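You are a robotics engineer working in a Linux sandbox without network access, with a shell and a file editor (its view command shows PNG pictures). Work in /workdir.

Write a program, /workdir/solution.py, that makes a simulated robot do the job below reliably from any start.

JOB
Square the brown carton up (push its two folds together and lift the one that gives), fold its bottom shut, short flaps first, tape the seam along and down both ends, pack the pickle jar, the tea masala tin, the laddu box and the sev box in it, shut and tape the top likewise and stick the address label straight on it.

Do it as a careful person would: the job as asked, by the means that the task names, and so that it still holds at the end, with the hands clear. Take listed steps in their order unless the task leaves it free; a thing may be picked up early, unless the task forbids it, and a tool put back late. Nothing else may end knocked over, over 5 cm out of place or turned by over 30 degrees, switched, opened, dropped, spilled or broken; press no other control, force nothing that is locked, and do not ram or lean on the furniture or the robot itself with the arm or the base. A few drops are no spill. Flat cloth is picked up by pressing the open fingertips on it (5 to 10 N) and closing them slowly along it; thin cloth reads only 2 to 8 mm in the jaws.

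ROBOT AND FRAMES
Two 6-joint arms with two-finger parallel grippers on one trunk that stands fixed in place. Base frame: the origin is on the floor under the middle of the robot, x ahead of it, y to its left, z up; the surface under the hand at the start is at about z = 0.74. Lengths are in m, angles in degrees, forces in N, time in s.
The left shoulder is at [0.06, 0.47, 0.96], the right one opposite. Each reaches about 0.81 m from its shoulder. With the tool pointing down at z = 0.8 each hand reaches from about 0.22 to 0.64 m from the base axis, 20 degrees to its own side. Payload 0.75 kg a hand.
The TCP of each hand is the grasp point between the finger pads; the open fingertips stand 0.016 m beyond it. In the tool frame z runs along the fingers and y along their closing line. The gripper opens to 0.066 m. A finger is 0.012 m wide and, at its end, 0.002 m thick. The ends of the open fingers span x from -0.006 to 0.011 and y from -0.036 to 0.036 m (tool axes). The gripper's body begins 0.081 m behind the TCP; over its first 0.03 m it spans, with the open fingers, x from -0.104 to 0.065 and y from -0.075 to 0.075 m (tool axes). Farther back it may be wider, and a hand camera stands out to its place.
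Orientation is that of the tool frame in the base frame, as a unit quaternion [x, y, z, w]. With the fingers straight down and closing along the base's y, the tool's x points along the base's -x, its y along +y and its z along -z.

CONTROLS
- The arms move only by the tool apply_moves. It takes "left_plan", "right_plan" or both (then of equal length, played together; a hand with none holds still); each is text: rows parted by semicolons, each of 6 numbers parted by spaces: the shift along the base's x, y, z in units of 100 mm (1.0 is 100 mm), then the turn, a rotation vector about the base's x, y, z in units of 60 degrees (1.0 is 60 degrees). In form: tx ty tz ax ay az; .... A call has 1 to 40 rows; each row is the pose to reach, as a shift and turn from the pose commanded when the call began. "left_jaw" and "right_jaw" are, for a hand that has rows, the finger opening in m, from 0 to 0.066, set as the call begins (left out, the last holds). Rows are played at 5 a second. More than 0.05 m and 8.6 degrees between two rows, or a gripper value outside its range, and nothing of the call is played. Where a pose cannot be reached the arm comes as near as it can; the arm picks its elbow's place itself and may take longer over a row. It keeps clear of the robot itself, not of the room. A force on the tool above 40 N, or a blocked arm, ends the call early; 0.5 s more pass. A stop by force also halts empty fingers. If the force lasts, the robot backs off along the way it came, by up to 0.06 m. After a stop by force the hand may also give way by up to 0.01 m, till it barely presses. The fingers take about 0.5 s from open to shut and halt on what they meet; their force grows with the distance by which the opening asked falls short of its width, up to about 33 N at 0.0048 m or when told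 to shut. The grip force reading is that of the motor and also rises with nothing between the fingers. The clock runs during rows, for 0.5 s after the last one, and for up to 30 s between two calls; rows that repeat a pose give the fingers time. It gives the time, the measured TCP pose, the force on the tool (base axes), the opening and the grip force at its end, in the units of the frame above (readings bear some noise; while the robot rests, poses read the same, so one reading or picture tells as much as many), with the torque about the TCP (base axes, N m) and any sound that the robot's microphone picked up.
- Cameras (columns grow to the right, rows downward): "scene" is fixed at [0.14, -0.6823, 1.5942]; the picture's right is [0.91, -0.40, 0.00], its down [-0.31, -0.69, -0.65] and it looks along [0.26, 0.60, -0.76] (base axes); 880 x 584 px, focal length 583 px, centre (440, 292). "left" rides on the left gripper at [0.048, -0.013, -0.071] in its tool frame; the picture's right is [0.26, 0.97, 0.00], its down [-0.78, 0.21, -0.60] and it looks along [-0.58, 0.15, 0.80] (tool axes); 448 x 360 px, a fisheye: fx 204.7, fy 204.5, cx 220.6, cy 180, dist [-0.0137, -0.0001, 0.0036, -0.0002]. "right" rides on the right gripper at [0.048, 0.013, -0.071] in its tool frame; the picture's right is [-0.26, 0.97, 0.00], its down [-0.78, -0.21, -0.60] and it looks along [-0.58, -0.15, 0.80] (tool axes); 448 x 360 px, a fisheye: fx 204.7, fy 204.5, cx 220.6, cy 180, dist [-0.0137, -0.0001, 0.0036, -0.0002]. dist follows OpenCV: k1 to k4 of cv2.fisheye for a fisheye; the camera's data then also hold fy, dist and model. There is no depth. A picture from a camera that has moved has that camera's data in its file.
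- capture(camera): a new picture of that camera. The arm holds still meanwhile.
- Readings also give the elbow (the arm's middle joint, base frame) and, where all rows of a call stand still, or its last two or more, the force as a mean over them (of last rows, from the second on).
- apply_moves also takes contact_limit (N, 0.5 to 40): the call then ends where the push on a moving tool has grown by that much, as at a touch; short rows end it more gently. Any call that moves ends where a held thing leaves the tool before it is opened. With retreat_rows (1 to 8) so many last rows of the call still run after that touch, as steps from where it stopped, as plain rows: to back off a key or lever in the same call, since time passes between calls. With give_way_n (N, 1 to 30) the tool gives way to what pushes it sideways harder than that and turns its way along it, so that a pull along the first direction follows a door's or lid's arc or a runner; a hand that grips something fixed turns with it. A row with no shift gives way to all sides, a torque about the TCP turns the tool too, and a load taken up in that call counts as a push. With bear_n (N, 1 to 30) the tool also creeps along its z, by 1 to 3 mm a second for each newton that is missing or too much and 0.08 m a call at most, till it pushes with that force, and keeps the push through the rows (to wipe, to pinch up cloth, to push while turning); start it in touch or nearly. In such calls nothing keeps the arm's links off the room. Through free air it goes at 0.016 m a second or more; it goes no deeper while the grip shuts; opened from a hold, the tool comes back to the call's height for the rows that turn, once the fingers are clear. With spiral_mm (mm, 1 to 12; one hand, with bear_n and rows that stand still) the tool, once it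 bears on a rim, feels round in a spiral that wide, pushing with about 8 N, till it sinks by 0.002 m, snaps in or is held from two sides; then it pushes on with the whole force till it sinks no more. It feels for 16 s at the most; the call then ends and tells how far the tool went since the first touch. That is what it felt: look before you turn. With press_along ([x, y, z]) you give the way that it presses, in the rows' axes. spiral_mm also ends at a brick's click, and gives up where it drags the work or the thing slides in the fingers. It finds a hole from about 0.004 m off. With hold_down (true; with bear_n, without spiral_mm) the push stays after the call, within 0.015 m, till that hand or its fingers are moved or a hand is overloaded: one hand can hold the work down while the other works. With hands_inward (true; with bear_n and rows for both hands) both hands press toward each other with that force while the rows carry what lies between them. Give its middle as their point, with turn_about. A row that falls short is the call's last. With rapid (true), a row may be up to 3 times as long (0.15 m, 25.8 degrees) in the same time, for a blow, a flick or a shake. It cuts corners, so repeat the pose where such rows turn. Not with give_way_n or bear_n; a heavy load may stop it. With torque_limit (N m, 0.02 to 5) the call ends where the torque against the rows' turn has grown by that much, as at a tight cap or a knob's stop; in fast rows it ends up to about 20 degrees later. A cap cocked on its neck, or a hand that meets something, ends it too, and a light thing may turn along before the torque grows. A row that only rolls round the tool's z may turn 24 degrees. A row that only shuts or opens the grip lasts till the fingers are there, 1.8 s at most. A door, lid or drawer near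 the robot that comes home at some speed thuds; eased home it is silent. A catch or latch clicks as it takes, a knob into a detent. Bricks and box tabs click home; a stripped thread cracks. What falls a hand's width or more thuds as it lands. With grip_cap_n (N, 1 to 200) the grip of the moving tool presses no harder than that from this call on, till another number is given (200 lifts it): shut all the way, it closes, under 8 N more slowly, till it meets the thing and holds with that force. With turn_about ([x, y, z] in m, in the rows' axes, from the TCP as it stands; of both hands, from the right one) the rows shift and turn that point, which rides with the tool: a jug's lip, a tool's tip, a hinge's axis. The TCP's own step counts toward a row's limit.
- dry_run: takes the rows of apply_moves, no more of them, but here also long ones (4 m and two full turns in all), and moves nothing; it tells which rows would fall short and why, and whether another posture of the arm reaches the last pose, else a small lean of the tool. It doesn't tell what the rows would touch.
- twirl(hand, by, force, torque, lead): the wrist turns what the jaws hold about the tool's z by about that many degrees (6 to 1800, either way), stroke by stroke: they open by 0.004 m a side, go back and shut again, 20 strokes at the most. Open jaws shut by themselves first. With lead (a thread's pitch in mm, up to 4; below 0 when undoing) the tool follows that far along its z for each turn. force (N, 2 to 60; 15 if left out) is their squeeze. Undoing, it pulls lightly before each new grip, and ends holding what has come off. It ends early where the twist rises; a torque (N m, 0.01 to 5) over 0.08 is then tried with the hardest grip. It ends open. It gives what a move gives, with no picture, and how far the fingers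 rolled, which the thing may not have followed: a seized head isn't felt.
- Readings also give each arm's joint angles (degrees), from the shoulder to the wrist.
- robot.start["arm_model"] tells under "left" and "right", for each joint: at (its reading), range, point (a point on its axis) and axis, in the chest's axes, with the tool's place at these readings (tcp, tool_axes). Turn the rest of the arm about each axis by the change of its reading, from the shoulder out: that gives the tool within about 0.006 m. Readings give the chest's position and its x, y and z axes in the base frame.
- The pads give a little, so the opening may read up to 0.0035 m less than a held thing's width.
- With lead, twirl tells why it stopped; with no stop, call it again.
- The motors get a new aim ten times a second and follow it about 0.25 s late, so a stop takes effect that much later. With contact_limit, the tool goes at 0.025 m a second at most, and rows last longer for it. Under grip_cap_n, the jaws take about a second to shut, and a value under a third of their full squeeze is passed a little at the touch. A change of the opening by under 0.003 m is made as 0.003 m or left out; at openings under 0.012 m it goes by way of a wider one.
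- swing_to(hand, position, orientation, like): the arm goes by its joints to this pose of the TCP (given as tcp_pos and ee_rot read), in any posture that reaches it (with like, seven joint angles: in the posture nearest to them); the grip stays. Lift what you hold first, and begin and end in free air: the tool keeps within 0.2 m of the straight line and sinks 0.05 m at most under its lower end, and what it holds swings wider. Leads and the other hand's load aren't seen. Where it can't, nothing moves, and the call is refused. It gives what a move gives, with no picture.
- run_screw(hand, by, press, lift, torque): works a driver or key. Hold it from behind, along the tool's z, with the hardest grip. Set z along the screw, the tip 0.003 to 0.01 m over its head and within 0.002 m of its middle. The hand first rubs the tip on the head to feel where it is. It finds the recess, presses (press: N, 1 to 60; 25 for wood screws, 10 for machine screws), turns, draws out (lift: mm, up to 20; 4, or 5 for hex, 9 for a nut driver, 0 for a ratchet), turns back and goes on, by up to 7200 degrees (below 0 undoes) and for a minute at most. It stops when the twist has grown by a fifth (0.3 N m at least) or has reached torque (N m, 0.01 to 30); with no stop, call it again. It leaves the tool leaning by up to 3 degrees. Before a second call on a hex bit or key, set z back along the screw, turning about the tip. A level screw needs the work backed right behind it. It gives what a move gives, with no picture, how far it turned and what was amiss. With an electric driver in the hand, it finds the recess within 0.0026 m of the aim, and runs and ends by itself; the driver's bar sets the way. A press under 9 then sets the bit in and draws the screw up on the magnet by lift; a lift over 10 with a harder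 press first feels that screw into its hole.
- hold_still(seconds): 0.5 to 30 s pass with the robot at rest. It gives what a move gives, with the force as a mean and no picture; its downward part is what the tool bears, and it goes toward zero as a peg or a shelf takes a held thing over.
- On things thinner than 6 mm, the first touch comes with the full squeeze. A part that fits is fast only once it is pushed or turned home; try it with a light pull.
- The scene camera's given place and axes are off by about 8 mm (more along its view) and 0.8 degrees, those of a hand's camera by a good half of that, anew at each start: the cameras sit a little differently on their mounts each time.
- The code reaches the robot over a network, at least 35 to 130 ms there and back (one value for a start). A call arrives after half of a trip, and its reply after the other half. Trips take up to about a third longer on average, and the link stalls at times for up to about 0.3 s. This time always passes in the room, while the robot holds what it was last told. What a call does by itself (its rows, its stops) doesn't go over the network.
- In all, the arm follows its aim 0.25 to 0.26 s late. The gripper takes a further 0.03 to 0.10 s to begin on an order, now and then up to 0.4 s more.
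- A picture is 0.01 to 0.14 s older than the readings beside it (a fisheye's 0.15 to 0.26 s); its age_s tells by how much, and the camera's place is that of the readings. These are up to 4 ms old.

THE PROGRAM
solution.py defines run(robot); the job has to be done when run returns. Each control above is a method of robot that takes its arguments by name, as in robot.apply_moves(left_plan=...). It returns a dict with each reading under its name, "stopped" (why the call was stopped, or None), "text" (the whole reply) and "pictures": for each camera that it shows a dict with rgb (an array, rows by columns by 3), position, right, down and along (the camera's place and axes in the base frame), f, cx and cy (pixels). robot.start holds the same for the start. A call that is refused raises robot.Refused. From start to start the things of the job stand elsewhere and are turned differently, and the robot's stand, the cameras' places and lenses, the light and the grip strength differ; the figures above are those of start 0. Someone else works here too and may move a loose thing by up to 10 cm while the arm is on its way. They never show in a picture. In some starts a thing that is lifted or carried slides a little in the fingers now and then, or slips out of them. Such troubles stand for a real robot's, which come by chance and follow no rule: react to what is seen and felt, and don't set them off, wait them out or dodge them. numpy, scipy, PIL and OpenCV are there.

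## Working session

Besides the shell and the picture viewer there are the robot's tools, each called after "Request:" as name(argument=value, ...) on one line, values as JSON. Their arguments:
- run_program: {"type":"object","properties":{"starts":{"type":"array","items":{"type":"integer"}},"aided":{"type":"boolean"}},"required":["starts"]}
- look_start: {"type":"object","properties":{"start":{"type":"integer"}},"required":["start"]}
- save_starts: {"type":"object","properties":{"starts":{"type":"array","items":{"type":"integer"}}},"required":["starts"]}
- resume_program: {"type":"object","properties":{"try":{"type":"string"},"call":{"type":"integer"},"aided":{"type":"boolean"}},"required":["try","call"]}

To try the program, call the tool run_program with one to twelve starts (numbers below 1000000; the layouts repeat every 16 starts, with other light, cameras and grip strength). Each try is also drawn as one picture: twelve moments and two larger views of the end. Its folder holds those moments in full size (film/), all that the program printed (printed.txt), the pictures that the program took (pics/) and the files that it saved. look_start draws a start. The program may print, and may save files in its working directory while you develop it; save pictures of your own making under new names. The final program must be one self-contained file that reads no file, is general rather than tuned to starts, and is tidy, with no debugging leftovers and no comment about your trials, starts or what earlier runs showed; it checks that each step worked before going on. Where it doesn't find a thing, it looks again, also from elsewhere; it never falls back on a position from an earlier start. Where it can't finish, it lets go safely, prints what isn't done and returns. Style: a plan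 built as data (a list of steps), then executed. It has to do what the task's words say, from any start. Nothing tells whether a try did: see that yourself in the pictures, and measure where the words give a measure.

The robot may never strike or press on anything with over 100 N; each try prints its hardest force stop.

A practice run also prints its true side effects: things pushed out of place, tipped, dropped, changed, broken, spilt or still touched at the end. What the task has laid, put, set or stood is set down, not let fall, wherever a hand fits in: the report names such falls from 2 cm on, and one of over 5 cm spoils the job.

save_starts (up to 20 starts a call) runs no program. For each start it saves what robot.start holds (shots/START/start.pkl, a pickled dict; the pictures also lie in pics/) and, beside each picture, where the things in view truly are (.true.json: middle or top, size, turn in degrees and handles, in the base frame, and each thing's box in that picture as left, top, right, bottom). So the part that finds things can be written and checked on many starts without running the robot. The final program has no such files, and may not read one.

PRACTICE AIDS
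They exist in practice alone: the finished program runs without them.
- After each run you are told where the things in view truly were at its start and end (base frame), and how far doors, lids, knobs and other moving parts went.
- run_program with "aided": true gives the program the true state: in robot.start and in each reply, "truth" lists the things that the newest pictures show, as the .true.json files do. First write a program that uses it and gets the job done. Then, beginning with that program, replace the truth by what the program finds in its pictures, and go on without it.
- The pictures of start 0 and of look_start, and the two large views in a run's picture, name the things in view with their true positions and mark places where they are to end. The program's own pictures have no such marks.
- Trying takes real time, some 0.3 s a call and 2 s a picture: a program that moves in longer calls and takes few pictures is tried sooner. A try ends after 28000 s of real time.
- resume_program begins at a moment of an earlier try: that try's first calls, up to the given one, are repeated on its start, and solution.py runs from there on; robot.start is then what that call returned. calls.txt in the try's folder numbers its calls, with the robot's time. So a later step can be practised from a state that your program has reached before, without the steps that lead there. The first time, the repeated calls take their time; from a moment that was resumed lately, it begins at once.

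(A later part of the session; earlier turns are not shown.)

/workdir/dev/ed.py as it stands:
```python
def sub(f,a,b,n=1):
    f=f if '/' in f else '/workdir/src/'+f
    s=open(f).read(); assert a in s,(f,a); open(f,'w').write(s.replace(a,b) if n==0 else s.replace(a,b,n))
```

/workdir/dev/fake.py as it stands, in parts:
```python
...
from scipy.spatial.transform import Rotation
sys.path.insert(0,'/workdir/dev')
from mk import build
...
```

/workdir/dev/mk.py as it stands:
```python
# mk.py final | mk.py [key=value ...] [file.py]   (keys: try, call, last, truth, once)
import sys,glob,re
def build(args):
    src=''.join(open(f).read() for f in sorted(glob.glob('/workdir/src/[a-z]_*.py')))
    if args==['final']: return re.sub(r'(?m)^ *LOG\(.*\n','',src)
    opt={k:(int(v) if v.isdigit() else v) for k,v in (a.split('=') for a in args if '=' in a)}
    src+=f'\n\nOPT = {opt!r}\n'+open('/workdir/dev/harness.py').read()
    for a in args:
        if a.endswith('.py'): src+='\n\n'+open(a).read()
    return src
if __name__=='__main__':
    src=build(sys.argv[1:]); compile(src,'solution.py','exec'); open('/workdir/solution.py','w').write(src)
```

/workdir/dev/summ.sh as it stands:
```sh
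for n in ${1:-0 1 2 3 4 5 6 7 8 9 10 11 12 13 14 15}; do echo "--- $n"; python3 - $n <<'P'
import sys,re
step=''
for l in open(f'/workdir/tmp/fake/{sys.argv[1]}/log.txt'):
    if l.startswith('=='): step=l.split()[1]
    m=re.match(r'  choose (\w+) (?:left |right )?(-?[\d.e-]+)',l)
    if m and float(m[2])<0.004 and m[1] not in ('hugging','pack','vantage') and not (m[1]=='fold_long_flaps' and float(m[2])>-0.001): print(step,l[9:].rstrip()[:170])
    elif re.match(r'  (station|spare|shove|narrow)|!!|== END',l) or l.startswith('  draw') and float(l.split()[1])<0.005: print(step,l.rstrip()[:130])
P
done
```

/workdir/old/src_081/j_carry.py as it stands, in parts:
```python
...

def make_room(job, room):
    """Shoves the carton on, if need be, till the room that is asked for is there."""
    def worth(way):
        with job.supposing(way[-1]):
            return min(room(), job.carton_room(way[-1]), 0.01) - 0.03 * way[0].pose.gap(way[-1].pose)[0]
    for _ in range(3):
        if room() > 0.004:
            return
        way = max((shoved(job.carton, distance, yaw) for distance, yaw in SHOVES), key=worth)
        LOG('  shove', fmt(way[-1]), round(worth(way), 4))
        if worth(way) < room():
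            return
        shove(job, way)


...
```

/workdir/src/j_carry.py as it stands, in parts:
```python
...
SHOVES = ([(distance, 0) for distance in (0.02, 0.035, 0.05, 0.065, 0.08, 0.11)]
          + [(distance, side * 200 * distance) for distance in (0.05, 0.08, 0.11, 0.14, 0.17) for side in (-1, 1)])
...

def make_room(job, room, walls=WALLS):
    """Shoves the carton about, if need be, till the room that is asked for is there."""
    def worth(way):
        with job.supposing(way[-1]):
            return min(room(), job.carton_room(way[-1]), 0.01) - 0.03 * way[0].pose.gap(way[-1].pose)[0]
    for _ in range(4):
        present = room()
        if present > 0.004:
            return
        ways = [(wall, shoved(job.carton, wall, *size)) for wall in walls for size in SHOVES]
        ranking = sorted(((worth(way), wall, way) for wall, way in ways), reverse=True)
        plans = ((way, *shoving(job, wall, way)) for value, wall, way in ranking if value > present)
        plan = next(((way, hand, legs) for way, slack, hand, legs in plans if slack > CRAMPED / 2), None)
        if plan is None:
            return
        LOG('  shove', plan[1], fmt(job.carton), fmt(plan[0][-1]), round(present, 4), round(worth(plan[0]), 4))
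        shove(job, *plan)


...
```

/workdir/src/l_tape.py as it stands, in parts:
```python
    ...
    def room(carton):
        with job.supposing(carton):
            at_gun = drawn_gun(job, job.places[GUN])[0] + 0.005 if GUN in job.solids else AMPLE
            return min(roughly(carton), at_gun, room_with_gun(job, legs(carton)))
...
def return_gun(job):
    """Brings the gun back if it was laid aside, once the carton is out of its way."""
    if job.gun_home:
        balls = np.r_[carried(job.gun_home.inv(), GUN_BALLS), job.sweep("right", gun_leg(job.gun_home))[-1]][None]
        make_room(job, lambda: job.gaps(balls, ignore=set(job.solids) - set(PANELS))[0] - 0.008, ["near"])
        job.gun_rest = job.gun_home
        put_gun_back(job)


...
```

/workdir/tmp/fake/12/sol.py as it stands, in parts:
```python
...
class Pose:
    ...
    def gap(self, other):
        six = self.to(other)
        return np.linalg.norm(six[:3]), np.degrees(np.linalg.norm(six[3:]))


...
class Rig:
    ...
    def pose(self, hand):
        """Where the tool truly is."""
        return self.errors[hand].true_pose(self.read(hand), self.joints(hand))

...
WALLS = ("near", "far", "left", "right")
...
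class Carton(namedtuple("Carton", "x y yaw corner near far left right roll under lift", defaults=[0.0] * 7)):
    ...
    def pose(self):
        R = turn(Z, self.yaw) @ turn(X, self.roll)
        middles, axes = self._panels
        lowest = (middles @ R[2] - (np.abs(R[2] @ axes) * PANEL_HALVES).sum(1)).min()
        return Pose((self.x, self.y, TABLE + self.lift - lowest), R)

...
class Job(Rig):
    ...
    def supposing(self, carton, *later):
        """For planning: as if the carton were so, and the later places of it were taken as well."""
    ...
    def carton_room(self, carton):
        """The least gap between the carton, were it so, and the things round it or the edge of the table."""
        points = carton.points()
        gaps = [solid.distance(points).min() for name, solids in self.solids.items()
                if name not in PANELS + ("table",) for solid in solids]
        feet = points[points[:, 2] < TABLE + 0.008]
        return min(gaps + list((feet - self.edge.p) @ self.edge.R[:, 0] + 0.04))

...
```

```bash
cd /workdir/dev; cat > /tmp/e.py <<'E'
import sys; sys.path.insert(0,'/workdir/dev')
from ed import sub
sub('j_carry.py','def make_room(job, room, walls=WALLS):','def make_room(job, room):')
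sub('j_carry.py','''till the room that is asked for is there."""
    def worth(way):
        with job.supposing(way[-1]):
            return min(room(), job.carton_room(way[-1]), 0.01) - 0.03 * way[0].pose.gap(way[-1].pose)[0]
''','''till the room that is asked for is there. Short straight pushes from the near side are best."""
    def worth(wall, way):
        with job.supposing(way[-1]):
            cost = np.dot(way[0].pose.gap(way[-1].pose), (0.03, 3e-5)) + 0.004 * (wall != "near")
            return min(room(), job.carton_room(way[-1]), 0.01) - cost
''')
sub('j_carry.py','for wall in walls for size in SHOVES]','for wall in WALLS for size in SHOVES]')
sub('j_carry.py','sorted(((worth(way), wall, way)','sorted(((worth(wall, way), wall, way)')
sub('j_carry.py','round(worth(plan[0]), 4))','round(ranking[0][0], 4))')
sub('l_tape.py',', ["near"])',')')
E
python3 /tmp/e.py; python3 fake.py 2 & python3 fake.py 6; wait; bash summ.sh "2 6" | grep -v station; python3 mk.py
```

```text
--- 2
3 carrying 0.0005 [((0.0005), (40, 1, 0, 0.016), '<4 L0@1 ball39 trunk>'), ((0.0156), (-20, -1, 0, 0.016), '')]
4   spare [ 0.6   -0.41   0.769] 30 0.014 from [ 0.476 -0.17   0.769] top [[ 0.24 -0.62]] [[0.9 0. ]]
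7 cover_short_flaps 0.0008 [((0.0178), (-68, 1, -0.088, 0.022), ''), ((0.0008), (24, 15, 1, -0.01), '<4 L0@2 ball38 far flap>')]
9   shove right (360 -130 -35.0 th90.0 n90 f90 l90 r90 R0) (389 -89 -35.0 th90.0 n90 f90 l90 r90 R0) -0.1096 0.0085
23 cover_short_flaps -0.0005 [((0.0056), (-68, 1, -0.088, 0.022), ''), ((-0.0005), (24, 15, 1, -0.01), '<3 L0@2 ball20 near flap>')]
25   shove right (360 -130 -35.0 th90.0 n90 f90 l90 r90 R0) (410 -1 -7.0 th90.0 n90 f90 l90 r90 R0) -0.0343 0.005
END == END [433] sim 854 real 136
--- 6
4   spare [ 0.5   -0.31   0.769] 0 0.0095 from [ 0.529 -0.272  0.769] top [[ 0.3  -0.62]] [[0.9 0. ]]
5 carrying -0.0002 [((-0.0002), (30, 1, -0.015, 0.016), '<4 L1 joints [41. 38. 32. 20. 85. 44.]..[ 59.  52.  56.  30. 107. 111.]>'), ((0.019), (-10, -1, 0, 0.016), '')]
7 cover_short_flaps 0.0008 [((0.0177), (-68, 1, -0.088, 0.022), ''), ((0.0008), (24, 15, 1, -0.01), '<4 L0@2 ball38 far flap>')]
9   shove right (390 -150 -38.0 th90.0 n90 f90 l90 r90 R0) (424 -113 -48.0 th90.0 n90 f90 l90 r90 R0) -0.1117 0.0082
21 carrying 0.0035 [((0.0035), (30, 1, 0, 0.016), '<6 L0 joints [ 41.  48.  36.  17. 104.  44.]..[ 42.  53.  53.  18. 116.  46.]>'), ((0.0189), (-10, -1, 0, 0.016), '')]
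23 cover_short_flaps -0.0005 [((0.0175), (-68, -1, -0.088, 0.022), ''), ((-0.0005), (24, 15, 1, -0.01), '<3 L0@2 ball20 near flap>')]
25   shove right (400 -160 -41.0 th90.0 n90 f90 l90 r90 R0) (455 -65 -19.0 th90.0 n90 f90 l90 r90 R0) -0.0269 0.0061
26 lay_label left 0.003 ((71.0), 40, 20, 270) <4 L0 joints [45. 61. 32. 34. 52.  3.]..[45. 63. 36. 36. 56.  7.]>
END == END [417] sim 798 real 131
```

Request:
run_program(starts=[1,5,7,8,13,15,12,14,6,3,11], aided=true)

```text
start 1: the program ran to its end; ended at 1085 s after 469 calls; force stops 0; side effects: none; picture: runs/083_start1/film.png
truly, at the start (base frame, m): brown carton middle [0.427, 0.05, 0.742], turned -91.0 degrees; pickle jar middle [0.53, 0.464, 0.78], turned -54.0 degrees; brown carton inside top [0.384, 0.051, 0.813], turned -91.0 degrees; tea masala tin middle [0.576, 0.379, 0.779], turned -68.0 degrees; laddu box middle [0.44, 0.415, 0.764], turned -59.0 degrees; sev box middle [0.486, 0.33, 0.766], turned -59.0 degrees; address label middle [0.382, -0.46, 0.815], turned -82.0 degrees; brown carton back bottom flap middle [0.34, -0.088, 0.751], turned to 0.0 degrees (shut 90.0, open 0.0); brown carton front bottom flap middle [0.343, 0.052, 0.742], turned to 0.0 degrees (shut 90.0, open 0.0); brown carton back wall middle [0.424, -0.09, 0.751], turned to 178.0 degrees (shut 90.0, open 0.0); brown carton left bottom flap middle [0.347, 0.087, 0.748], turned to 0.0 degrees (shut 90.0, open 0.0); brown carton left wall middle [0.427, 0.085, 0.748], turned to 2.0 degrees (shut 90.0, open 0.0); brown carton back top flap middle [0.508, -0.091, 0.751], turned to 0.0 degrees (shut 90.0, open 0.0); brown carton front top flap middle [0.51, 0.049, 0.742], turned to 0.0 degrees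 (shut 90.0, open 0.0); brown carton left top flap middle [0.507, 0.084, 0.748], turned to 0.0 degrees (shut 90.0, open 0.0); yellow tray middle [0.505, 0.395, 0.746], turned -62.0 degrees
truly, at the end (base frame, m): brown carton middle [0.44, -0.051, 0.79], turned -46.0 degrees; address label middle [0.403, -0.091, 0.84], turned -134.0 degrees; label feeder middle [0.408, -0.457, 0.777], turned -82.0 degrees; red tape gun middle [0.446, -0.28, 0.769], turned -8.0 degrees; yellow tray middle [0.505, 0.395, 0.746], turned -62.0 degrees; brown carton back top flap middle [0.362, -0.125, 0.838], turned to 89.9 degrees (shut 90.0, open 0.0); brown carton back wall middle [0.336, -0.15, 0.79], turned to 89.6 degrees (shut 90.0, open 0.0); brown carton right wall middle [0.462, -0.177, 0.79], turned to 90.4 degrees (shut 90.0, open 0.0); brown carton front top flap middle [0.414, -0.076, 0.838], turned to 90.2 degrees (shut 90.0, open 0.0); brown carton left top flap middle [0.338, -0.05, 0.834], turned to 89.9 degrees (shut 90.0, open 0.0); folded yellow t-shirt middle [0.483, -0.759, 0.77], turned -89.0 degrees; folded yellow t-shirt middle [0.487, -0.755, 0.75], turned -91.0 degrees
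truly, parts that move: brown carton back bottom flap turns from 90 (shut) to 0 (open) degrees: 0 at the start, -2.7 to 90.3 on the way, 90 at the end; brown carton front bottom flap turns from 90 (shut) to 0 (open) degrees: 0 at the start, -1.4 to 90.3 on the way, 90 at the end; brown carton back wall turns from 90 (shut) to 0 (open) degrees: 178 at the start, 45 to 178 on the way, 89.6 at the end; brown carton left bottom flap turns from 90 (shut) to 0 (open) degrees: 0 at the start, -0.4 to 132.2 on the way, 89.7 at the end; brown carton left wall turns from 90 (shut) to 0 (open) degrees: 2 at the start, 2 to 135 on the way, 90.4 at the end; brown carton back top flap turns from 90 (shut) to 0 (open) degrees: 0 at the start, -79.5 to 90.3 on the way, 89.9 at the end; brown carton front top flap turns from 90 (shut) to 0 (open) degrees: 0 at the start, -77.7 to 90.3 on the way, 90.2 at the end; brown carton left top flap turns from 90 (shut) to 0 (open) degrees: 0 at the start, -84.9 to 95.3 on the way, 89.9 at the end

start 5: the program ran to its end; ended at 991 s after 428 calls; force stops 0; side effects: none; picture: runs/083_start5/film.png
truly, at the start (base frame, m): pickle jar middle [0.531, 0.226, 0.78], turned 168.0 degrees; brown carton inside top [0.364, 0.035, 0.813], turned -87.0 degrees; tea masala tin middle [0.441, 0.259, 0.779], turned 154.0 degrees; laddu box middle [0.567, 0.322, 0.764], turned 163.0 degrees; sev box middle [0.477, 0.356, 0.766], turned 163.0 degrees; address label middle [0.383, -0.459, 0.815], turned -84.0 degrees; brown carton back bottom flap middle [0.33, -0.107, 0.751], turned to 0.0 degrees (shut 90.0, open 0.0); brown carton front bottom flap middle [0.323, 0.033, 0.742], turned to 0.0 degrees (shut 90.0, open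 0.0); brown carton left bottom flap middle [0.325, 0.068, 0.748], turned to 0.0 degrees (shut 90.0, open 0.0); brown carton right bottom flap middle [0.336, -0.142, 0.744], turned to -0.0 degrees (shut 90.0, open 0.0); brown carton back wall middle [0.414, -0.102, 0.751], turned to 178.0 degrees (shut 90.0, open 0.0); brown carton left wall middle [0.404, 0.072, 0.748], turned to 2.0 degrees (shut 90.0, open 0.0); yellow tray middle [0.505, 0.294, 0.746], turned 160.0 degrees; brown carton right wall middle [0.416, -0.138, 0.744], turned to 2.0 degrees (shut 90.0, open 0.0); brown carton left top flap middle [0.484, 0.077, 0.748], turned to 0.0 degrees (shut 90.0, open 0.0); brown carton back top flap middle [0.498, -0.098, 0.751], turned to 0.0 degrees (shut 90.0, open 0.0)
truly, at the end (base frame, m): brown carton middle [0.405, -0.078, 0.79], turned -36.0 degrees; address label middle [0.35, -0.149, 0.84], turned 52.0 degrees; label feeder middle [0.409, -0.456, 0.777], turned -84.0 degrees; brown carton back top flap middle [0.341, -0.165, 0.838], turned to 90.0 degrees (shut 90.0, open 0.0); brown carton right top flap middle [0.42, -0.178, 0.834], turned to 89.9 degrees (shut 90.0, open 0.0); red tape gun middle [0.455, -0.292, 0.769], turned -1.0 degrees; brown carton back wall middle [0.32, -0.194, 0.79], turned to 90.0 degrees (shut 90.0, open 0.0); brown carton right wall middle [0.449, -0.2, 0.79], turned to 90.0 degrees (shut 90.0, open 0.0); yellow tray middle [0.505, 0.294, 0.746], turned 160.0 degrees; brown carton front top flap middle [0.384, -0.107, 0.838], turned to 90.2 degrees (shut 90.0, open 0.0); brown carton left top flap middle [0.305, -0.094, 0.834], turned to 89.9 degrees (shut 90.0, open 0.0); brown carton left wall middle [0.277, -0.073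, 0.79], turned to 90.0 degrees (shut 90.0, open 0.0); folded yellow t-shirt middle [0.483, -0.759, 0.77], turned -89.0 degrees
truly, parts that move: brown carton back bottom flap turns from 90 (shut) to 0 (open) degrees: 0 at the start, 0 to 90.3 on the way, 90 at the end; brown carton front bottom flap turns from 90 (shut) to 0 (open) degrees: 0 at the start, -2.1 to 90.3 on the way, 90 at the end; brown carton left bottom flap turns from 90 (shut) to 0 (open) degrees: 0 at the start, -2.9 to 118.9 on the way, 89.7 at the end; brown carton right bottom flap turns from 90 (shut) to 0 (open) degrees: -0 at the start, -0.8 to 126.7 on the way, 89.7 at the end; brown carton back wall turns from 90 (shut) to 0 (open) degrees: 178 at the start, 45 to 178 on the way, 90 at the end; brown carton left wall turns from 90 (shut) to 0 (open) degrees: 2 at the start, 2 to 135 on the way, 90 at the end; brown carton right wall turns from 90 (shut) to 0 (open) degrees: 2 at the start, 2 to 135 on the way, 90 at the end; brown carton left top flap turns from 90 (shut) to 0 (open) degrees: 0 at the start, -83 to 96.7 on the way, 89.9 at the end

start 7: the program ran to its end; ended at 961 s after 417 calls; force stops 0; side effects: none; picture: runs/083_start7/film.png
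truly, at the start (base frame, m): brown carton middle [0.426, 0.04, 0.742], turned -96.0 degrees; pickle jar middle [0.452, 0.307, 0.78], turned 174.0 degrees; brown carton inside top [0.384, 0.044, 0.813], turned -96.0 degrees; tea masala tin middle [0.359, 0.331, 0.779], turned 160.0 degrees; laddu box middle [0.477, 0.407, 0.764], turned 169.0 degrees; sev box middle [0.384, 0.431, 0.766], turned 169.0 degrees; address label middle [0.412, -0.458, 0.815], turned -86.0 degrees; yellow tray middle [0.419, 0.372, 0.746], turned 166.0 degrees; brown carton back bottom flap middle [0.329, -0.091, 0.751], turned to 0.0 degrees (shut 90.0, open 0.0); brown carton right bottom flap middle [0.329, -0.126, 0.744], turned to -0.0 degrees (shut 90.0, open 0.0); brown carton back wall middle [0.412, -0.099, 0.751], turned to 178.0 degrees (shut 90.0, open 0.0); brown carton front bottom flap middle [0.342, 0.048, 0.742], turned to 0.0 degrees (shut 90.0, open 0.0); brown carton right wall middle [0.409, -0.134, 0.744], turned to 2.0 degrees (shut 90.0, open 0.0); brown carton left bottom flap middle [0.349, 0.083, 0.748], turned to 0.0 degrees (shut 90.0, open 0.0); brown carton left wall middle [0.429, 0.075, 0.748], turned to 2.0 degrees (shut 90.0, open 0.0); brown carton back top flap middle [0.496, -0.107, 0.751], turned to 0.0 degrees (shut 90.0, open 0.0)
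truly, at the end (base frame, m): brown carton middle [0.406, -0.063, 0.79], turned -32.0 degrees; address label middle [0.367, -0.147, 0.841], turned 58.0 degrees; label feeder middle [0.438, -0.456, 0.777], turned -86.0 degrees; yellow tray middle [0.419, 0.372, 0.746], turned 166.0 degrees; red tape gun middle [0.434, -0.297, 0.769], turned -1.0 degrees; brown carton back top flap middle [0.35, -0.155, 0.838], turned to 89.6 degrees (shut 90.0, open 0.0); brown carton back wall middle [0.331, -0.186, 0.79], turned to 91.0 degrees (shut 90.0, open 0.0); brown carton right top flap middle [0.428, -0.163, 0.834], turned to 89.9 degrees (shut 90.0, open 0.0); brown carton right wall middle [0.458, -0.181, 0.79], turned to 89.0 degrees (shut 90.0, open 0.0); brown carton front top flap middle [0.387, -0.093, 0.838], turned to 90.2 degrees (shut 90.0, open 0.0); brown carton left top flap middle [0.308, -0.086, 0.834], turned to 89.9 degrees (shut 90.0, open 0.0); brown carton left wall middle [0.278, -0.067, 0.79], turned to 89.0 degrees (shut 90.0, open 0.0); folded yellow t-shirt middle [0.484, -0.759, 0.77], turned -89.0 degrees; folded yellow t-shirt middle [0.487, -0.755, 0.75], turned -91.0 degrees
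truly, parts that move: brown carton back bottom flap turns from 90 (shut) to 0 (open) degrees: 0 at the start, -0.7 to 90.3 on the way, 90 at the end; brown carton right bottom flap turns from 90 (shut) to 0 (open) degrees: -0 at the start, -3 to 126 on the way, 89.7 at the end; brown carton back wall turns from 90 (shut) to 0 (open) degrees: 178 at the start, 45.6 to 178 on the way, 91 at the end; brown carton front bottom flap turns from 90 (shut) to 0 (open) degrees: 0 at the start, -0.3 to 90.3 on the way, 90 at the end; brown carton right wall turns from 90 (shut) to 0 (open) degrees: 2 at the start, 2 to 134.4 on the way, 89 at the end; brown carton left bottom flap turns from 90 (shut) to 0 (open) degrees: 0 at the start, -0.7 to 131.5 on the way, 89.7 at the end; brown carton left wall turns from 90 (shut) to 0 (open) degrees: 2 at the start, 2 to 134.4 on the way, 89 at the end; brown carton back top flap turns from 90 (shut) to 0 (open) degrees: 0 at the start, -79.5 to 90.3 on the way, 89.6 at the end

start 8: the program ran to its end; ended at 1186 s after 506 calls; force stops 0; side effects: none; picture: runs/083_start8/film.png
truly, at the start (base frame, m): brown carton middle [0.424, 0.09, 0.742], turned -90.0 degrees; pickle jar middle [0.429, 0.327, 0.78], turned 140.0 degrees; brown carton inside top [0.382, 0.09, 0.813], turned -90.0 degrees; tea masala tin middle [0.365, 0.398, 0.779], turned 126.0 degrees; laddu box middle [0.506, 0.395, 0.764], turned 135.0 degrees; sev box middle [0.442, 0.467, 0.766], turned 135.0 degrees; address label middle [0.393, -0.395, 0.815], turned -90.0 degrees; brown carton back bottom flap middle [0.341, -0.05, 0.751], turned to 0.0 degrees (shut 90.0, open 0.0); brown carton back wall middle [0.425, -0.05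, 0.751], turned to 178.0 degrees (shut 90.0, open 0.0); brown carton front bottom flap middle [0.341, 0.09, 0.742], turned to 0.0 degrees (shut 90.0, open 0.0); brown carton left bottom flap middle [0.345, 0.125, 0.748], turned to 0.0 degrees (shut 90.0, open 0.0); brown carton left wall middle [0.424, 0.125, 0.748], turned to 2.0 degrees (shut 90.0, open 0.0); brown carton back top flap middle [0.508, -0.05, 0.751], turned to 0.0 degrees (shut 90.0, open 0.0); brown carton front top flap middle [0.508, 0.09, 0.742], turned to 0.0 degrees (shut 90.0, open 0.0); brown carton left top flap middle [0.504, 0.125, 0.748], turned to 0.0 degrees (shut 90.0, open 0.0); yellow tray middle [0.438, 0.399, 0.746], turned 132.0 degrees
truly, at the end (base frame, m): brown carton middle [0.433, 0.007, 0.79], turned -18.0 degrees; address label middle [0.408, -0.078, 0.84], turned 73.0 degrees; label feeder middle [0.419, -0.395, 0.777], turned -90.0 degrees; yellow tray middle [0.438, 0.399, 0.746], turned 132.0 degrees; red tape gun middle [0.461, -0.247, 0.769], turned -9.0 degrees; brown carton back wall middle [0.39, -0.13, 0.79], turned to 90.6 degrees (shut 90.0, open 0.0); brown carton back top flap middle [0.401, -0.096, 0.838], turned to 90.0 degrees (shut 90.0, open 0.0); folded yellow t-shirt middle [0.484, -0.709, 0.77], turned -89.0 degrees; folded yellow t-shirt middle [0.487, -0.705, 0.75], turned -91.0 degrees; brown carton left top flap middle [0.344, -0.04, 0.834], turned to 89.9 degrees (shut 90.0, open 0.0); brown carton front top flap middle [0.422, -0.027, 0.838], turned to 90.2 degrees (shut 90.0, open 0.0)
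truly, parts that move: brown carton back bottom flap turns from 90 (shut) to 0 (open) degrees: 0 at the start, -0.5 to 90.3 on the way, 90 at the end; brown carton back wall turns from 90 (shut) to 0 (open) degrees: 178 at the start, 45 to 178 on the way, 90.6 at the end; brown carton front bottom flap turns from 90 (shut) to 0 (open) degrees: 0 at the start, -0.1 to 90.3 on the way, 90 at the end; brown carton left bottom flap turns from 90 (shut) to 0 (open) degrees: 0 at the start, 0 to 130.3 on the way, 89.7 at the end; brown carton left wall turns from 90 (shut) to 0 (open) degrees: 2 at the start, 2 to 135 on the way, 89.4 at the end; brown carton back top flap turns from 90 (shut) to 0 (open) degrees: 0 at the start, -85.7 to 90.3 on the way, 90 at the end; brown carton front top flap turns from 90 (shut) to 0 (open) degrees: 0 at the start, -82.6 to 90.3 on the way, 90.2 at the end; brown carton left top flap turns from 90 (shut) to 0 (open) degrees: 0 at the start, -86.3 to 100.2 on the way, 89.9 at the end

start 13: the program ran to its end; ended at 996 s after 459 calls; force stops 0; side effects: none; picture: runs/083_start13/film.png
truly, at the start (base frame, m): pickle jar middle [0.524, 0.267, 0.78], turned -152.0 degrees; brown carton inside top [0.329, -0.025, 0.813], turned -75.0 degrees; tea masala tin middle [0.434, 0.234, 0.779], turned -166.0 degrees; laddu box middle [0.489, 0.364, 0.764], turned -157.0 degrees; sev box middle [0.399, 0.331, 0.766], turned -157.0 degrees; address label middle [0.402, -0.495, 0.815], turned -94.0 degrees; brown carton back bottom flap middle [0.325, -0.171, 0.751], turned to 0.0 degrees (shut 90.0, open 0.0); brown carton back wall middle [0.406, -0.15, 0.751], turned to 178.0 degrees (shut 90.0, open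 0.0); brown carton front bottom flap middle [0.289, -0.036, 0.742], turned to 0.0 degrees (shut 90.0, open 0.0); brown carton left bottom flap middle [0.284, -0.001, 0.748], turned to 0.0 degrees (shut 90.0, open 0.0); brown carton left wall middle [0.361, 0.02, 0.748], turned to 2.0 degrees (shut 90.0, open 0.0); brown carton back top flap middle [0.487, -0.128, 0.751], turned to 0.0 degrees (shut 90.0, open 0.0); brown carton front top flap middle [0.451, 0.007, 0.742], turned to 0.0 degrees (shut 90.0, open 0.0); brown carton left top flap middle [0.438, 0.04, 0.748], turned to 0.0 degrees (shut 90.0, open 0.0); red tape gun middle [0.417, -0.345, 0.769], turned -4.0 degrees; leaflet middle [0.696, -0.137, 0.873], turned -92.0 degrees
truly, at the end (base frame, m): brown carton middle [0.395, -0.065, 0.79], turned -34.0 degrees; address label middle [0.35, -0.145, 0.841], turned 57.0 degrees; label feeder middle [0.428, -0.497, 0.777], turned -94.0 degrees; red tape gun middle [0.427, -0.348, 0.769], turned -7.0 degrees; brown carton back top flap middle [0.336, -0.155, 0.838], turned to 89.8 degrees (shut 90.0, open 0.0); brown carton right top flap middle [0.414, -0.165, 0.834], turned to 89.9 degrees (shut 90.0, open 0.0); brown carton back wall middle [0.316, -0.185, 0.79], turned to 91.0 degrees (shut 90.0, open 0.0); yellow tray middle [0.46, 0.302, 0.746], turned -160.0 degrees; brown carton right wall middle [0.444, -0.185, 0.79], turned to 89.0 degrees (shut 90.0, open 0.0); brown carton front top flap middle [0.375, -0.094, 0.838], turned to 90.2 degrees (shut 90.0, open 0.0); brown carton left top flap middle [0.297, -0.084, 0.834], turned to 89.9 degrees (shut 90.0, open 0.0); brown carton left wall middle [0.267, -0.065, 0.79], turned to 89.0 degrees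 (shut 90.0, open 0.0)
truly, parts that move: brown carton back bottom flap turns from 90 (shut) to 0 (open) degrees: 0 at the start, -0.2 to 90.3 on the way, 90 at the end; brown carton back wall turns from 90 (shut) to 0 (open) degrees: 178 at the start, 45 to 178 on the way, 91 at the end; brown carton front bottom flap turns from 90 (shut) to 0 (open) degrees: 0 at the start, -3.1 to 90.4 on the way, 90 at the end; brown carton left bottom flap turns from 90 (shut) to 0 (open) degrees: 0 at the start, -1.2 to 131.7 on the way, 89.7 at the end; brown carton left wall turns from 90 (shut) to 0 (open) degrees: 2 at the start, 2 to 135 on the way, 89 at the end; brown carton back top flap turns from 90 (shut) to 0 (open) degrees: 0 at the start, -80.7 to 90.3 on the way, 89.8 at the end; brown carton front top flap turns from 90 (shut) to 0 (open) degrees: 0 at the start, -78.1 to 90.3 on the way, 90.2 at the end; brown carton left top flap turns from 90 (shut) to 0 (open) degrees: 0 at the start, -84 to 101.1 on the way, 89.9 at the end

start 15: the program ran to its end; ended at 989 s after 420 calls; force stops 0; side effects: none; picture: runs/083_start15/film.png
truly, at the start (base frame, m): brown carton middle [0.414, -0.007, 0.742], turned -90.0 degrees; pickle jar middle [0.413, 0.255, 0.78], turned 124.0 degrees; brown carton inside top [0.372, -0.007, 0.813], turned -90.0 degrees; tea masala tin middle [0.37, 0.341, 0.779], turned 110.0 degrees; laddu box middle [0.505, 0.3, 0.764], turned 119.0 degrees; sev box middle [0.463, 0.387, 0.766], turned 119.0 degrees; address label middle [0.39, -0.503, 0.815], turned -88.0 degrees; brown carton back bottom flap middle [0.331, -0.148, 0.751], turned to 0.0 degrees (shut 90.0, open 0.0); brown carton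 front bottom flap middle [0.331, -0.008, 0.742], turned to 0.0 degrees (shut 90.0, open 0.0); brown carton left bottom flap middle [0.334, 0.027, 0.748], turned to 0.0 degrees (shut 90.0, open 0.0); brown carton back wall middle [0.415, -0.147, 0.751], turned to 178.0 degrees (shut 90.0, open 0.0); brown carton left wall middle [0.414, 0.028, 0.748], turned to 2.0 degrees (shut 90.0, open 0.0); brown carton back top flap middle [0.499, -0.147, 0.751], turned to 0.0 degrees (shut 90.0, open 0.0); brown carton front top flap middle [0.498, -0.007, 0.742], turned to 0.0 degrees (shut 90.0, open 0.0); brown carton left top flap middle [0.494, 0.028, 0.748], turned to 0.0 degrees (shut 90.0, open 0.0); red tape gun middle [0.437, -0.324, 0.769], turned 1.0 degrees
truly, at the end (base frame, m): brown carton middle [0.411, -0.077, 0.79], turned -35.0 degrees; address label middle [0.357, -0.151, 0.84], turned 54.0 degrees; label feeder middle [0.416, -0.502, 0.777], turned -88.0 degrees; red tape gun middle [0.445, -0.324, 0.769], turned 0.0 degrees; brown carton back top flap middle [0.35, -0.166, 0.838], turned to 90.1 degrees (shut 90.0, open 0.0); yellow tray middle [0.441, 0.322, 0.746], turned 116.0 degrees; brown carton back wall middle [0.329, -0.195, 0.79], turned to 90.4 degrees (shut 90.0, open 0.0); brown carton right wall middle [0.458, -0.197, 0.79], turned to 89.6 degrees (shut 90.0, open 0.0); brown carton front top flap middle [0.391, -0.106, 0.838], turned to 90.2 degrees (shut 90.0, open 0.0); brown carton left top flap middle [0.312, -0.095, 0.834], turned to 89.9 degrees (shut 90.0, open 0.0); brown carton left wall middle [0.283, -0.075, 0.79], turned to 89.6 degrees (shut 90.0, open 0.0)
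truly, parts that move: brown carton back bottom flap turns from 90 (shut) to 0 (open) degrees: 0 at the start, -2.2 to 90.3 on the way, 90 at the end; brown carton front bottom flap turns from 90 (shut) to 0 (open) degrees: 0 at the start, -1.4 to 90.3 on the way, 90 at the end; brown carton left bottom flap turns from 90 (shut) to 0 (open) degrees: 0 at the start, -1.1 to 131 on the way, 89.7 at the end; brown carton back wall turns from 90 (shut) to 0 (open) degrees: 178 at the start, 46.7 to 178 on the way, 90.4 at the end; brown carton left wall turns from 90 (shut) to 0 (open) degrees: 2 at the start, 2 to 133.3 on the way, 89.6 at the end; brown carton back top flap turns from 90 (shut) to 0 (open) degrees: 0 at the start, -85.3 to 90.3 on the way, 90.1 at the end; brown carton front top flap turns from 90 (shut) to 0 (open) degrees: 0 at the start, -77.4 to 90.3 on the way, 90.2 at the end; brown carton left top flap turns from 90 (shut) to 0 (open) degrees: 0 at the start, -83.5 to 97.7 on the way, 89.9 at the end

start 12: the program ran to its end; ended at 1086 s after 475 calls; force stops 0; side effects: none; picture: runs/083_start12/film.png
truly, at the start (base frame, m): brown carton middle [0.432, 0.126, 0.742], turned -83.0 degrees; pickle jar middle [0.468, 0.466, 0.78], turned -11.0 degrees; brown carton inside top [0.39, 0.121, 0.813], turned -83.0 degrees; tea masala tin middle [0.559, 0.435, 0.779], turned -25.0 degrees; laddu box middle [0.434, 0.369, 0.764], turned -16.0 degrees; sev box middle [0.525, 0.337, 0.766], turned -16.0 degrees; address label middle [0.38, -0.349, 0.815], turned -88.0 degrees; brown carton back bottom flap middle [0.364, -0.023, 0.751], turned to 0.0 degrees (shut 90.0, open 0.0); brown carton back wall middle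 [0.448, -0.013, 0.751], turned to 178.0 degrees (shut 90.0, open 0.0); brown carton front bottom flap middle [0.348, 0.116, 0.742], turned to 0.0 degrees (shut 90.0, open 0.0); brown carton left bottom flap middle [0.348, 0.152, 0.748], turned to 0.0 degrees (shut 90.0, open 0.0); brown carton left wall middle [0.428, 0.161, 0.748], turned to 2.0 degrees (shut 90.0, open 0.0); brown carton back top flap middle [0.531, -0.004, 0.751], turned to 0.0 degrees (shut 90.0, open 0.0); brown carton front top flap middle [0.515, 0.135, 0.742], turned to 0.0 degrees (shut 90.0, open 0.0); red tape gun middle [0.447, -0.187, 0.769], turned 0.0 degrees; brown carton left top flap middle [0.507, 0.17, 0.748], turned to 0.0 degrees (shut 90.0, open 0.0)
truly, at the end (base frame, m): brown carton middle [0.438, 0.057, 0.79], turned -9.0 degrees; address label middle [0.426, -0.036, 0.84], turned -97.0 degrees; label feeder middle [0.406, -0.348, 0.777], turned -88.0 degrees; yellow tray middle [0.495, 0.399, 0.746], turned -19.0 degrees; folded yellow t-shirt middle [0.483, -0.659, 0.77], turned -89.0 degrees; red tape gun middle [0.45, -0.19, 0.769], turned 0.0 degrees; folded yellow t-shirt middle [0.487, -0.655, 0.75], turned -91.0 degrees; brown carton back wall middle [0.417, -0.086, 0.79], turned to 90.8 degrees (shut 90.0, open 0.0); brown carton back top flap middle [0.423, -0.05, 0.838], turned to 89.9 degrees (shut 90.0, open 0.0)
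truly, parts that move: brown carton back bottom flap turns from 90 (shut) to 0 (open) degrees: 0 at the start, -2.4 to 90.3 on the way, 90 at the end; brown carton back wall turns from 90 (shut) to 0 (open) degrees: 178 at the start, 45 to 178 on the way, 90.8 at the end; brown carton front bottom flap turns from 90 (shut) to 0 (open) degrees: 0 at the start, -2.4 to 90.3 on the way, 90 at the end; brown carton left bottom flap turns from 90 (shut) to 0 (open) degrees: 0 at the start, -0.6 to 107.3 on the way, 89.7 at the end; brown carton left wall turns from 90 (shut) to 0 (open) degrees: 2 at the start, 2 to 135 on the way, 89.2 at the end; brown carton back top flap turns from 90 (shut) to 0 (open) degrees: 0 at the start, -80 to 90.3 on the way, 89.9 at the end; brown carton front top flap turns from 90 (shut) to 0 (open) degrees: 0 at the start, -77.7 to 90.3 on the way, 90.2 at the end; brown carton left top flap turns from 90 (shut) to 0 (open) degrees: 0 at the start, -82.7 to 101.1 on the way, 89.9 at the end

start 14: the program ran to its end; ended at 1240 s after 551 calls; force stops 0; side effects: none; picture: runs/083_start14/film.png
truly, at the start (base frame, m): brown carton middle [0.452, 0.076, 0.742], turned -104.0 degrees; pickle jar middle [0.48, 0.287, 0.78], turned 162.0 degrees; brown carton inside top [0.411, 0.086, 0.813], turned -104.0 degrees; tea masala tin middle [0.394, 0.33, 0.779], turned 148.0 degrees; laddu box middle [0.526, 0.379, 0.764], turned 157.0 degrees; sev box middle [0.44, 0.422, 0.766], turned 157.0 degrees; address label middle [0.374, -0.402, 0.815], turned -93.0 degrees; brown carton back bottom flap middle [0.337, -0.039, 0.751], turned to 0.0 degrees (shut 90.0, open 0.0); brown carton back wall middle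 [0.418, -0.06, 0.751], turned to 178.0 degrees (shut 90.0, open 0.0); brown carton front bottom flap middle [0.37, 0.096, 0.742], turned to 0.0 degrees (shut 90.0, open 0.0); brown carton left bottom flap middle [0.383, 0.129, 0.748], turned to 0.0 degrees (shut 90.0, open 0.0); brown carton back top flap middle [0.5, -0.08, 0.751], turned to 0.0 degrees (shut 90.0, open 0.0); brown carton left wall middle [0.46, 0.11, 0.748], turned to 2.0 degrees (shut 90.0, open 0.0); brown carton front top flap middle [0.533, 0.056, 0.742], turned to 0.0 degrees (shut 90.0, open 0.0); brown carton left top flap middle [0.538, 0.091, 0.748], turned to 0.0 degrees (shut 90.0, open 0.0); yellow tray middle [0.462, 0.357, 0.746], turned 154.0 degrees
truly, at the end (base frame, m): brown carton middle [0.484, 0.03, 0.79], turned -13.0 degrees; address label middle [0.474, -0.065, 0.84], turned -101.0 degrees; label feeder middle [0.4, -0.404, 0.777], turned -93.0 degrees; yellow tray middle [0.462, 0.357, 0.746], turned 154.0 degrees; red tape gun middle [0.521, -0.224, 0.769], turned 3.0 degrees; brown carton back wall middle [0.452, -0.11, 0.79], turned to 90.0 degrees (shut 90.0, open 0.0); brown carton back top flap middle [0.46, -0.075, 0.838], turned to 89.9 degrees (shut 90.0, open 0.0); folded yellow t-shirt middle [0.539, -0.717, 0.77], turned -92.0 degrees; folded yellow t-shirt middle [0.544, -0.714, 0.75], turned -95.0 degrees
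truly, parts that move: brown carton back bottom flap turns from 90 (shut) to 0 (open) degrees: 0 at the start, -1.4 to 90.3 on the way, 90 at the end; brown carton back wall turns from 90 (shut) to 0 (open) degrees: 178 at the start, 45 to 178 on the way, 90 at the end; brown carton front bottom flap turns from 90 (shut) to 0 (open) degrees: 0 at the start, -1.2 to 90.3 on the way, 90 at the end; brown carton left bottom flap turns from 90 (shut) to 0 (open) degrees: 0 at the start, -1.3 to 120.2 on the way, 89.7 at the end; brown carton back top flap turns from 90 (shut) to 0 (open) degrees: 0 at the start, -78.1 to 90.3 on the way, 89.9 at the end; brown carton left wall turns from 90 (shut) to 0 (open) degrees: 2 at the start, 2 to 135 on the way, 90 at the end; brown carton front top flap turns from 90 (shut) to 0 (open) degrees: 0 at the start, -75.9 to 90.3 on the way, 90.2 at the end; brown carton left top flap turns from 90 (shut) to 0 (open) degrees: 0 at the start, -82.4 to 101.4 on the way, 89.9 at the end

start 6: the program ran to its end; ended at 1242 s after 584 calls; force stops 0; side effects: none; picture: runs/083_start6/film.png
truly, at the start (base frame, m): pickle jar middle [0.489, 0.381, 0.78], turned 59.0 degrees; brown carton inside top [0.417, 0.058, 0.813], turned -99.0 degrees; tea masala tin middle [0.549, 0.456, 0.779], turned 45.0 degrees; laddu box middle [0.57, 0.317, 0.764], turned 54.0 degrees; sev box middle [0.629, 0.392, 0.766], turned 54.0 degrees; address label middle [0.452, -0.46, 0.815], turned -85.0 degrees; brown carton back bottom flap middle [0.355, -0.074, 0.751], turned to 0.0 degrees (shut 90.0, open 0.0); brown carton back wall middle [0.438, -0.086, 0.751], turned to 178.0 degrees (shut 90.0, open 0.0); brown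 carton right wall middle [0.433, -0.121, 0.744], turned to 2.0 degrees (shut 90.0, open 0.0); brown carton front bottom flap middle [0.376, 0.065, 0.742], turned to 0.0 degrees (shut 90.0, open 0.0); brown carton left bottom flap middle [0.385, 0.099, 0.748], turned to 0.0 degrees (shut 90.0, open 0.0); brown carton left wall middle [0.464, 0.087, 0.748], turned to 2.0 degrees (shut 90.0, open 0.0); brown carton back top flap middle [0.521, -0.099, 0.751], turned to 0.0 degrees (shut 90.0, open 0.0); brown carton right top flap middle [0.512, -0.133, 0.744], turned to -0.0 degrees (shut 90.0, open 0.0); brown carton front top flap middle [0.542, 0.039, 0.742], turned to 0.0 degrees (shut 90.0, open 0.0); brown carton left top flap middle [0.543, 0.075, 0.748], turned to 0.0 degrees (shut 90.0, open 0.0)
truly, at the end (base frame, m): brown carton middle [0.474, -0.051, 0.79], turned -38.0 degrees; address label middle [0.455, -0.343, 0.77], turned 16.0 degrees; label feeder middle [0.478, -0.458, 0.777], turned -85.0 degrees; red tape gun middle [0.498, -0.278, 0.769], turned -3.0 degrees; brown carton back top flap middle [0.409, -0.137, 0.838], turned to 90.0 degrees (shut 90.0, open 0.0); brown carton back wall middle [0.387, -0.166, 0.79], turned to 90.5 degrees (shut 90.0, open 0.0); brown carton right top flap middle [0.487, -0.152, 0.834], turned to 89.9 degrees (shut 90.0, open 0.0); yellow tray middle [0.562, 0.384, 0.746], turned 51.0 degrees; brown carton right wall middle [0.515, -0.174, 0.79], turned to 89.5 degrees (shut 90.0, open 0.0); brown carton front top flap middle [0.452, -0.079, 0.838], turned to 90.2 degrees (shut 90.0, open 0.0); brown carton left top flap middle [0.374, -0.065, 0.834], turned to 89.9 degrees (shut 90.0, open 0.0); brown carton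 left wall middle [0.346, -0.043, 0.79], turned to 89.5 degrees (shut 90.0, open 0.0)
truly, parts that move: brown carton back bottom flap turns from 90 (shut) to 0 (open) degrees: 0 at the start, -1.5 to 90.3 on the way, 90 at the end; brown carton back wall turns from 90 (shut) to 0 (open) degrees: 178 at the start, 45 to 178 on the way, 90.5 at the end; brown carton right wall turns from 90 (shut) to 0 (open) degrees: 2 at the start, 2 to 135 on the way, 89.5 at the end; brown carton front bottom flap turns from 90 (shut) to 0 (open) degrees: 0 at the start, -0.9 to 90.3 on the way, 90 at the end; brown carton left bottom flap turns from 90 (shut) to 0 (open) degrees: 0 at the start, -5 to 120.5 on the way, 89.7 at the end; brown carton left wall turns from 90 (shut) to 0 (open) degrees: 2 at the start, 2 to 135 on the way, 89.5 at the end; brown carton back top flap turns from 90 (shut) to 0 (open) degrees: 0 at the start, -84.9 to 90.3 on the way, 90 at the end; brown carton right top flap turns from 90 (shut) to 0 (open) degrees: -0 at the start, -89.6 to 125 on the way, 89.9 at the end
Stopped, as the address label can't be found. Not done: stick the label on; press the label down; take the hands away

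start 3: the program ran to its end; ended at 1021 s after 455 calls; force stops 0; side effects: none; picture: runs/083_start3/film.png
truly, at the start (base frame, m): brown carton middle [0.425, -0.01, 0.742], turned -90.0 degrees; pickle jar middle [0.368, 0.274, 0.78], turned 53.0 degrees; brown carton inside top [0.382, -0.01, 0.813], turned -90.0 degrees; tea masala tin middle [0.436, 0.341, 0.779], turned 39.0 degrees; laddu box middle [0.44, 0.2, 0.764], turned 48.0 degrees; sev box middle [0.509, 0.268, 0.766], turned 48.0 degrees; address label middle [0.393, -0.495, 0.815], turned -90.0 degrees; brown carton back bottom flap middle [0.341, -0.15, 0.751], turned to 0.0 degrees (shut 90.0, open 0.0); brown carton back wall middle [0.425, -0.15, 0.751], turned to 178.0 degrees (shut 90.0, open 0.0); brown carton front bottom flap middle [0.341, -0.01, 0.742], turned to 0.0 degrees (shut 90.0, open 0.0); yellow tray middle [0.441, 0.268, 0.746], turned 45.0 degrees; brown carton left bottom flap middle [0.345, 0.025, 0.748], turned to 0.0 degrees (shut 90.0, open 0.0); brown carton left wall middle [0.424, 0.025, 0.748], turned to 2.0 degrees (shut 90.0, open 0.0); brown carton back top flap middle [0.508, -0.15, 0.751], turned to 0.0 degrees (shut 90.0, open 0.0); brown carton front top flap middle [0.508, -0.01, 0.742], turned to 0.0 degrees (shut 90.0, open 0.0); brown carton left top flap middle [0.504, 0.025, 0.748], turned to 0.0 degrees (shut 90.0, open 0.0)
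truly, at the end (base frame, m): brown carton middle [0.402, -0.075, 0.79], turned -34.0 degrees; address label middle [0.354, -0.154, 0.84], turned 54.0 degrees; label feeder middle [0.419, -0.495, 0.777], turned -90.0 degrees; red tape gun middle [0.466, -0.354, 0.769], turned -16.0 degrees; brown carton back top flap middle [0.339, -0.162, 0.838], turned to 90.0 degrees (shut 90.0, open 0.0); brown carton back wall middle [0.319, -0.192, 0.79], turned to 89.2 degrees (shut 90.0, open 0.0); brown carton right top flap middle [0.42, -0.173, 0.834], turned to 89.9 degrees (shut 90.0, open 0.0); yellow tray middle [0.441, 0.268, 0.746], turned 45.0 degrees; brown carton right wall middle [0.449, -0.194, 0.79], turned to 90.8 degrees (shut 90.0, open 0.0); brown carton front top flap middle [0.382, -0.104, 0.838], turned to 90.2 degrees (shut 90.0, open 0.0); brown carton left top flap middle [0.302, -0.093, 0.834], turned to 89.9 degrees (shut 90.0, open 0.0); brown carton left wall middle [0.273, -0.073, 0.79], turned to 90.8 degrees (shut 90.0, open 0.0)
truly, parts that move: brown carton back bottom flap turns from 90 (shut) to 0 (open) degrees: 0 at the start, -1.8 to 90.3 on the way, 90 at the end; brown carton back wall turns from 90 (shut) to 0 (open) degrees: 178 at the start, 45.4 to 178 on the way, 89.2 at the end; brown carton front bottom flap turns from 90 (shut) to 0 (open) degrees: 0 at the start, -3.2 to 90.3 on the way, 90 at the end; brown carton left bottom flap turns from 90 (shut) to 0 (open) degrees: 0 at the start, -0.2 to 131.6 on the way, 89.7 at the end; brown carton left wall turns from 90 (shut) to 0 (open) degrees: 2 at the start, 2 to 134.6 on the way, 90.8 at the end; brown carton back top flap turns from 90 (shut) to 0 (open) degrees: 0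 at the start, -79.4 to 90.3 on the way, 90 at the end; brown carton front top flap turns from 90 (shut) to 0 (open) degrees: 0 at the start, -81.2 to 90.3 on the way, 90.2 at the end; brown carton left top flap turns from 90 (shut) to 0 (open) degrees: 0 at the start, -82.8 to 101.5 on the way, 89.9 at the end

start 11: the program ran to its end; ended at 1128 s after 494 calls; force stops 0; side effects: none; picture: runs/083_start11/film.png
truly, at the start (base frame, m): brown carton middle [0.462, -0.07, 0.742], turned -82.0 degrees; pickle jar middle [0.337, 0.314, 0.78], turned 38.0 degrees; brown carton inside top [0.42, -0.076, 0.813], turned -82.0 degrees; tea masala tin middle [0.421, 0.362, 0.779], turned 24.0 degrees; laddu box middle [0.388, 0.225, 0.764], turned 33.0 degrees; sev box middle [0.472, 0.272, 0.766], turned 33.0 degrees; address label middle [0.421, -0.551, 0.815], turned -90.0 degrees; yellow tray middle [0.406, 0.29, 0.746], turned 30.0 degrees; brown carton left bottom flap middle [0.378, -0.046, 0.748], turned to 0.0 degrees (shut 90.0, open 0.0); brown carton front bottom flap middle [0.379, -0.082, 0.742], turned to 0.0 degrees (shut 90.0, open 0.0); brown carton left wall middle [0.457, -0.035, 0.748], turned to 2.0 degrees (shut 90.0, open 0.0); brown carton back bottom flap middle [0.399, -0.22, 0.751], turned to 0.0 degrees (shut 90.0, open 0.0); brown carton right bottom flap middle [0.408, -0.254, 0.744], turned to -0.0 degrees (shut 90.0, open 0.0); brown carton left top flap middle [0.536, -0.024, 0.748], turned to 0.0 degrees (shut 90.0, open 0.0); brown carton back wall middle [0.482, -0.208, 0.751], turned to 178.0 degrees (shut 90.0, open 0.0); brown carton front top flap middle [0.545, -0.058, 0.742], turned to 0.0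 degrees (shut 90.0, open 0.0)
truly, at the end (base frame, m): brown carton middle [0.41, -0.063, 0.79], turned -35.0 degrees; address label middle [0.358, -0.141, 0.84], turned 56.0 degrees; label feeder middle [0.447, -0.551, 0.777], turned -90.0 degrees; red tape gun middle [0.483, -0.391, 0.769], turned -2.0 degrees; brown carton back top flap middle [0.35, -0.153, 0.838], turned to 90.1 degrees (shut 90.0, open 0.0); yellow tray middle [0.406, 0.29, 0.746], turned 30.0 degrees; brown carton right top flap middle [0.428, -0.163, 0.834], turned to 89.9 degrees (shut 90.0, open 0.0); brown carton back wall middle [0.329, -0.182, 0.79], turned to 90.6 degrees (shut 90.0, open 0.0); brown carton right wall middle [0.457, -0.183, 0.79], turned to 89.4 degrees (shut 90.0, open 0.0); brown carton front top flap middle [0.389, -0.093, 0.838], turned to 90.2 degrees (shut 90.0, open 0.0); brown carton left top flap middle [0.311, -0.082, 0.834], turned to 89.9 degrees (shut 90.0, open 0.0); brown carton left wall middle [0.281, -0.062, 0.79], turned to 89.4 degrees (shut 90.0, open 0.0)
truly, parts that move: brown carton left bottom flap turns from 90 (shut) to 0 (open) degrees: 0 at the start, -0.4 to 131.1 on the way, 89.7 at the end; brown carton front bottom flap turns from 90 (shut) to 0 (open) degrees: 0 at the start, -1.5 to 90.3 on the way, 90 at the end; brown carton left wall turns from 90 (shut) to 0 (open) degrees: 2 at the start, 2 to 135 on the way, 89.4 at the end; brown carton back bottom flap turns from 90 (shut) to 0 (open) degrees: 0 at the start, -2.5 to 90.3 on the way, 90 at the end; brown carton right bottom flap turns from 90 (shut) to 0 (open) degrees: -0 at the start, -1.5 to 122.6 on the way, 89.7 at the end; brown carton left top flap turns from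 90 (shut) to 0 (open) degrees: 0 at the start, -82.5 to 92.9 on the way, 89.9 at the end; brown carton back wall turns from 90 (shut) to 0 (open) degrees: 178 at the start, 45 to 178 on the way, 90.6 at the end; brown carton front top flap turns from 90 (shut) to 0 (open) degrees: 0 at the start, -81.7 to 90.3 on the way, 90.2 at the end
```

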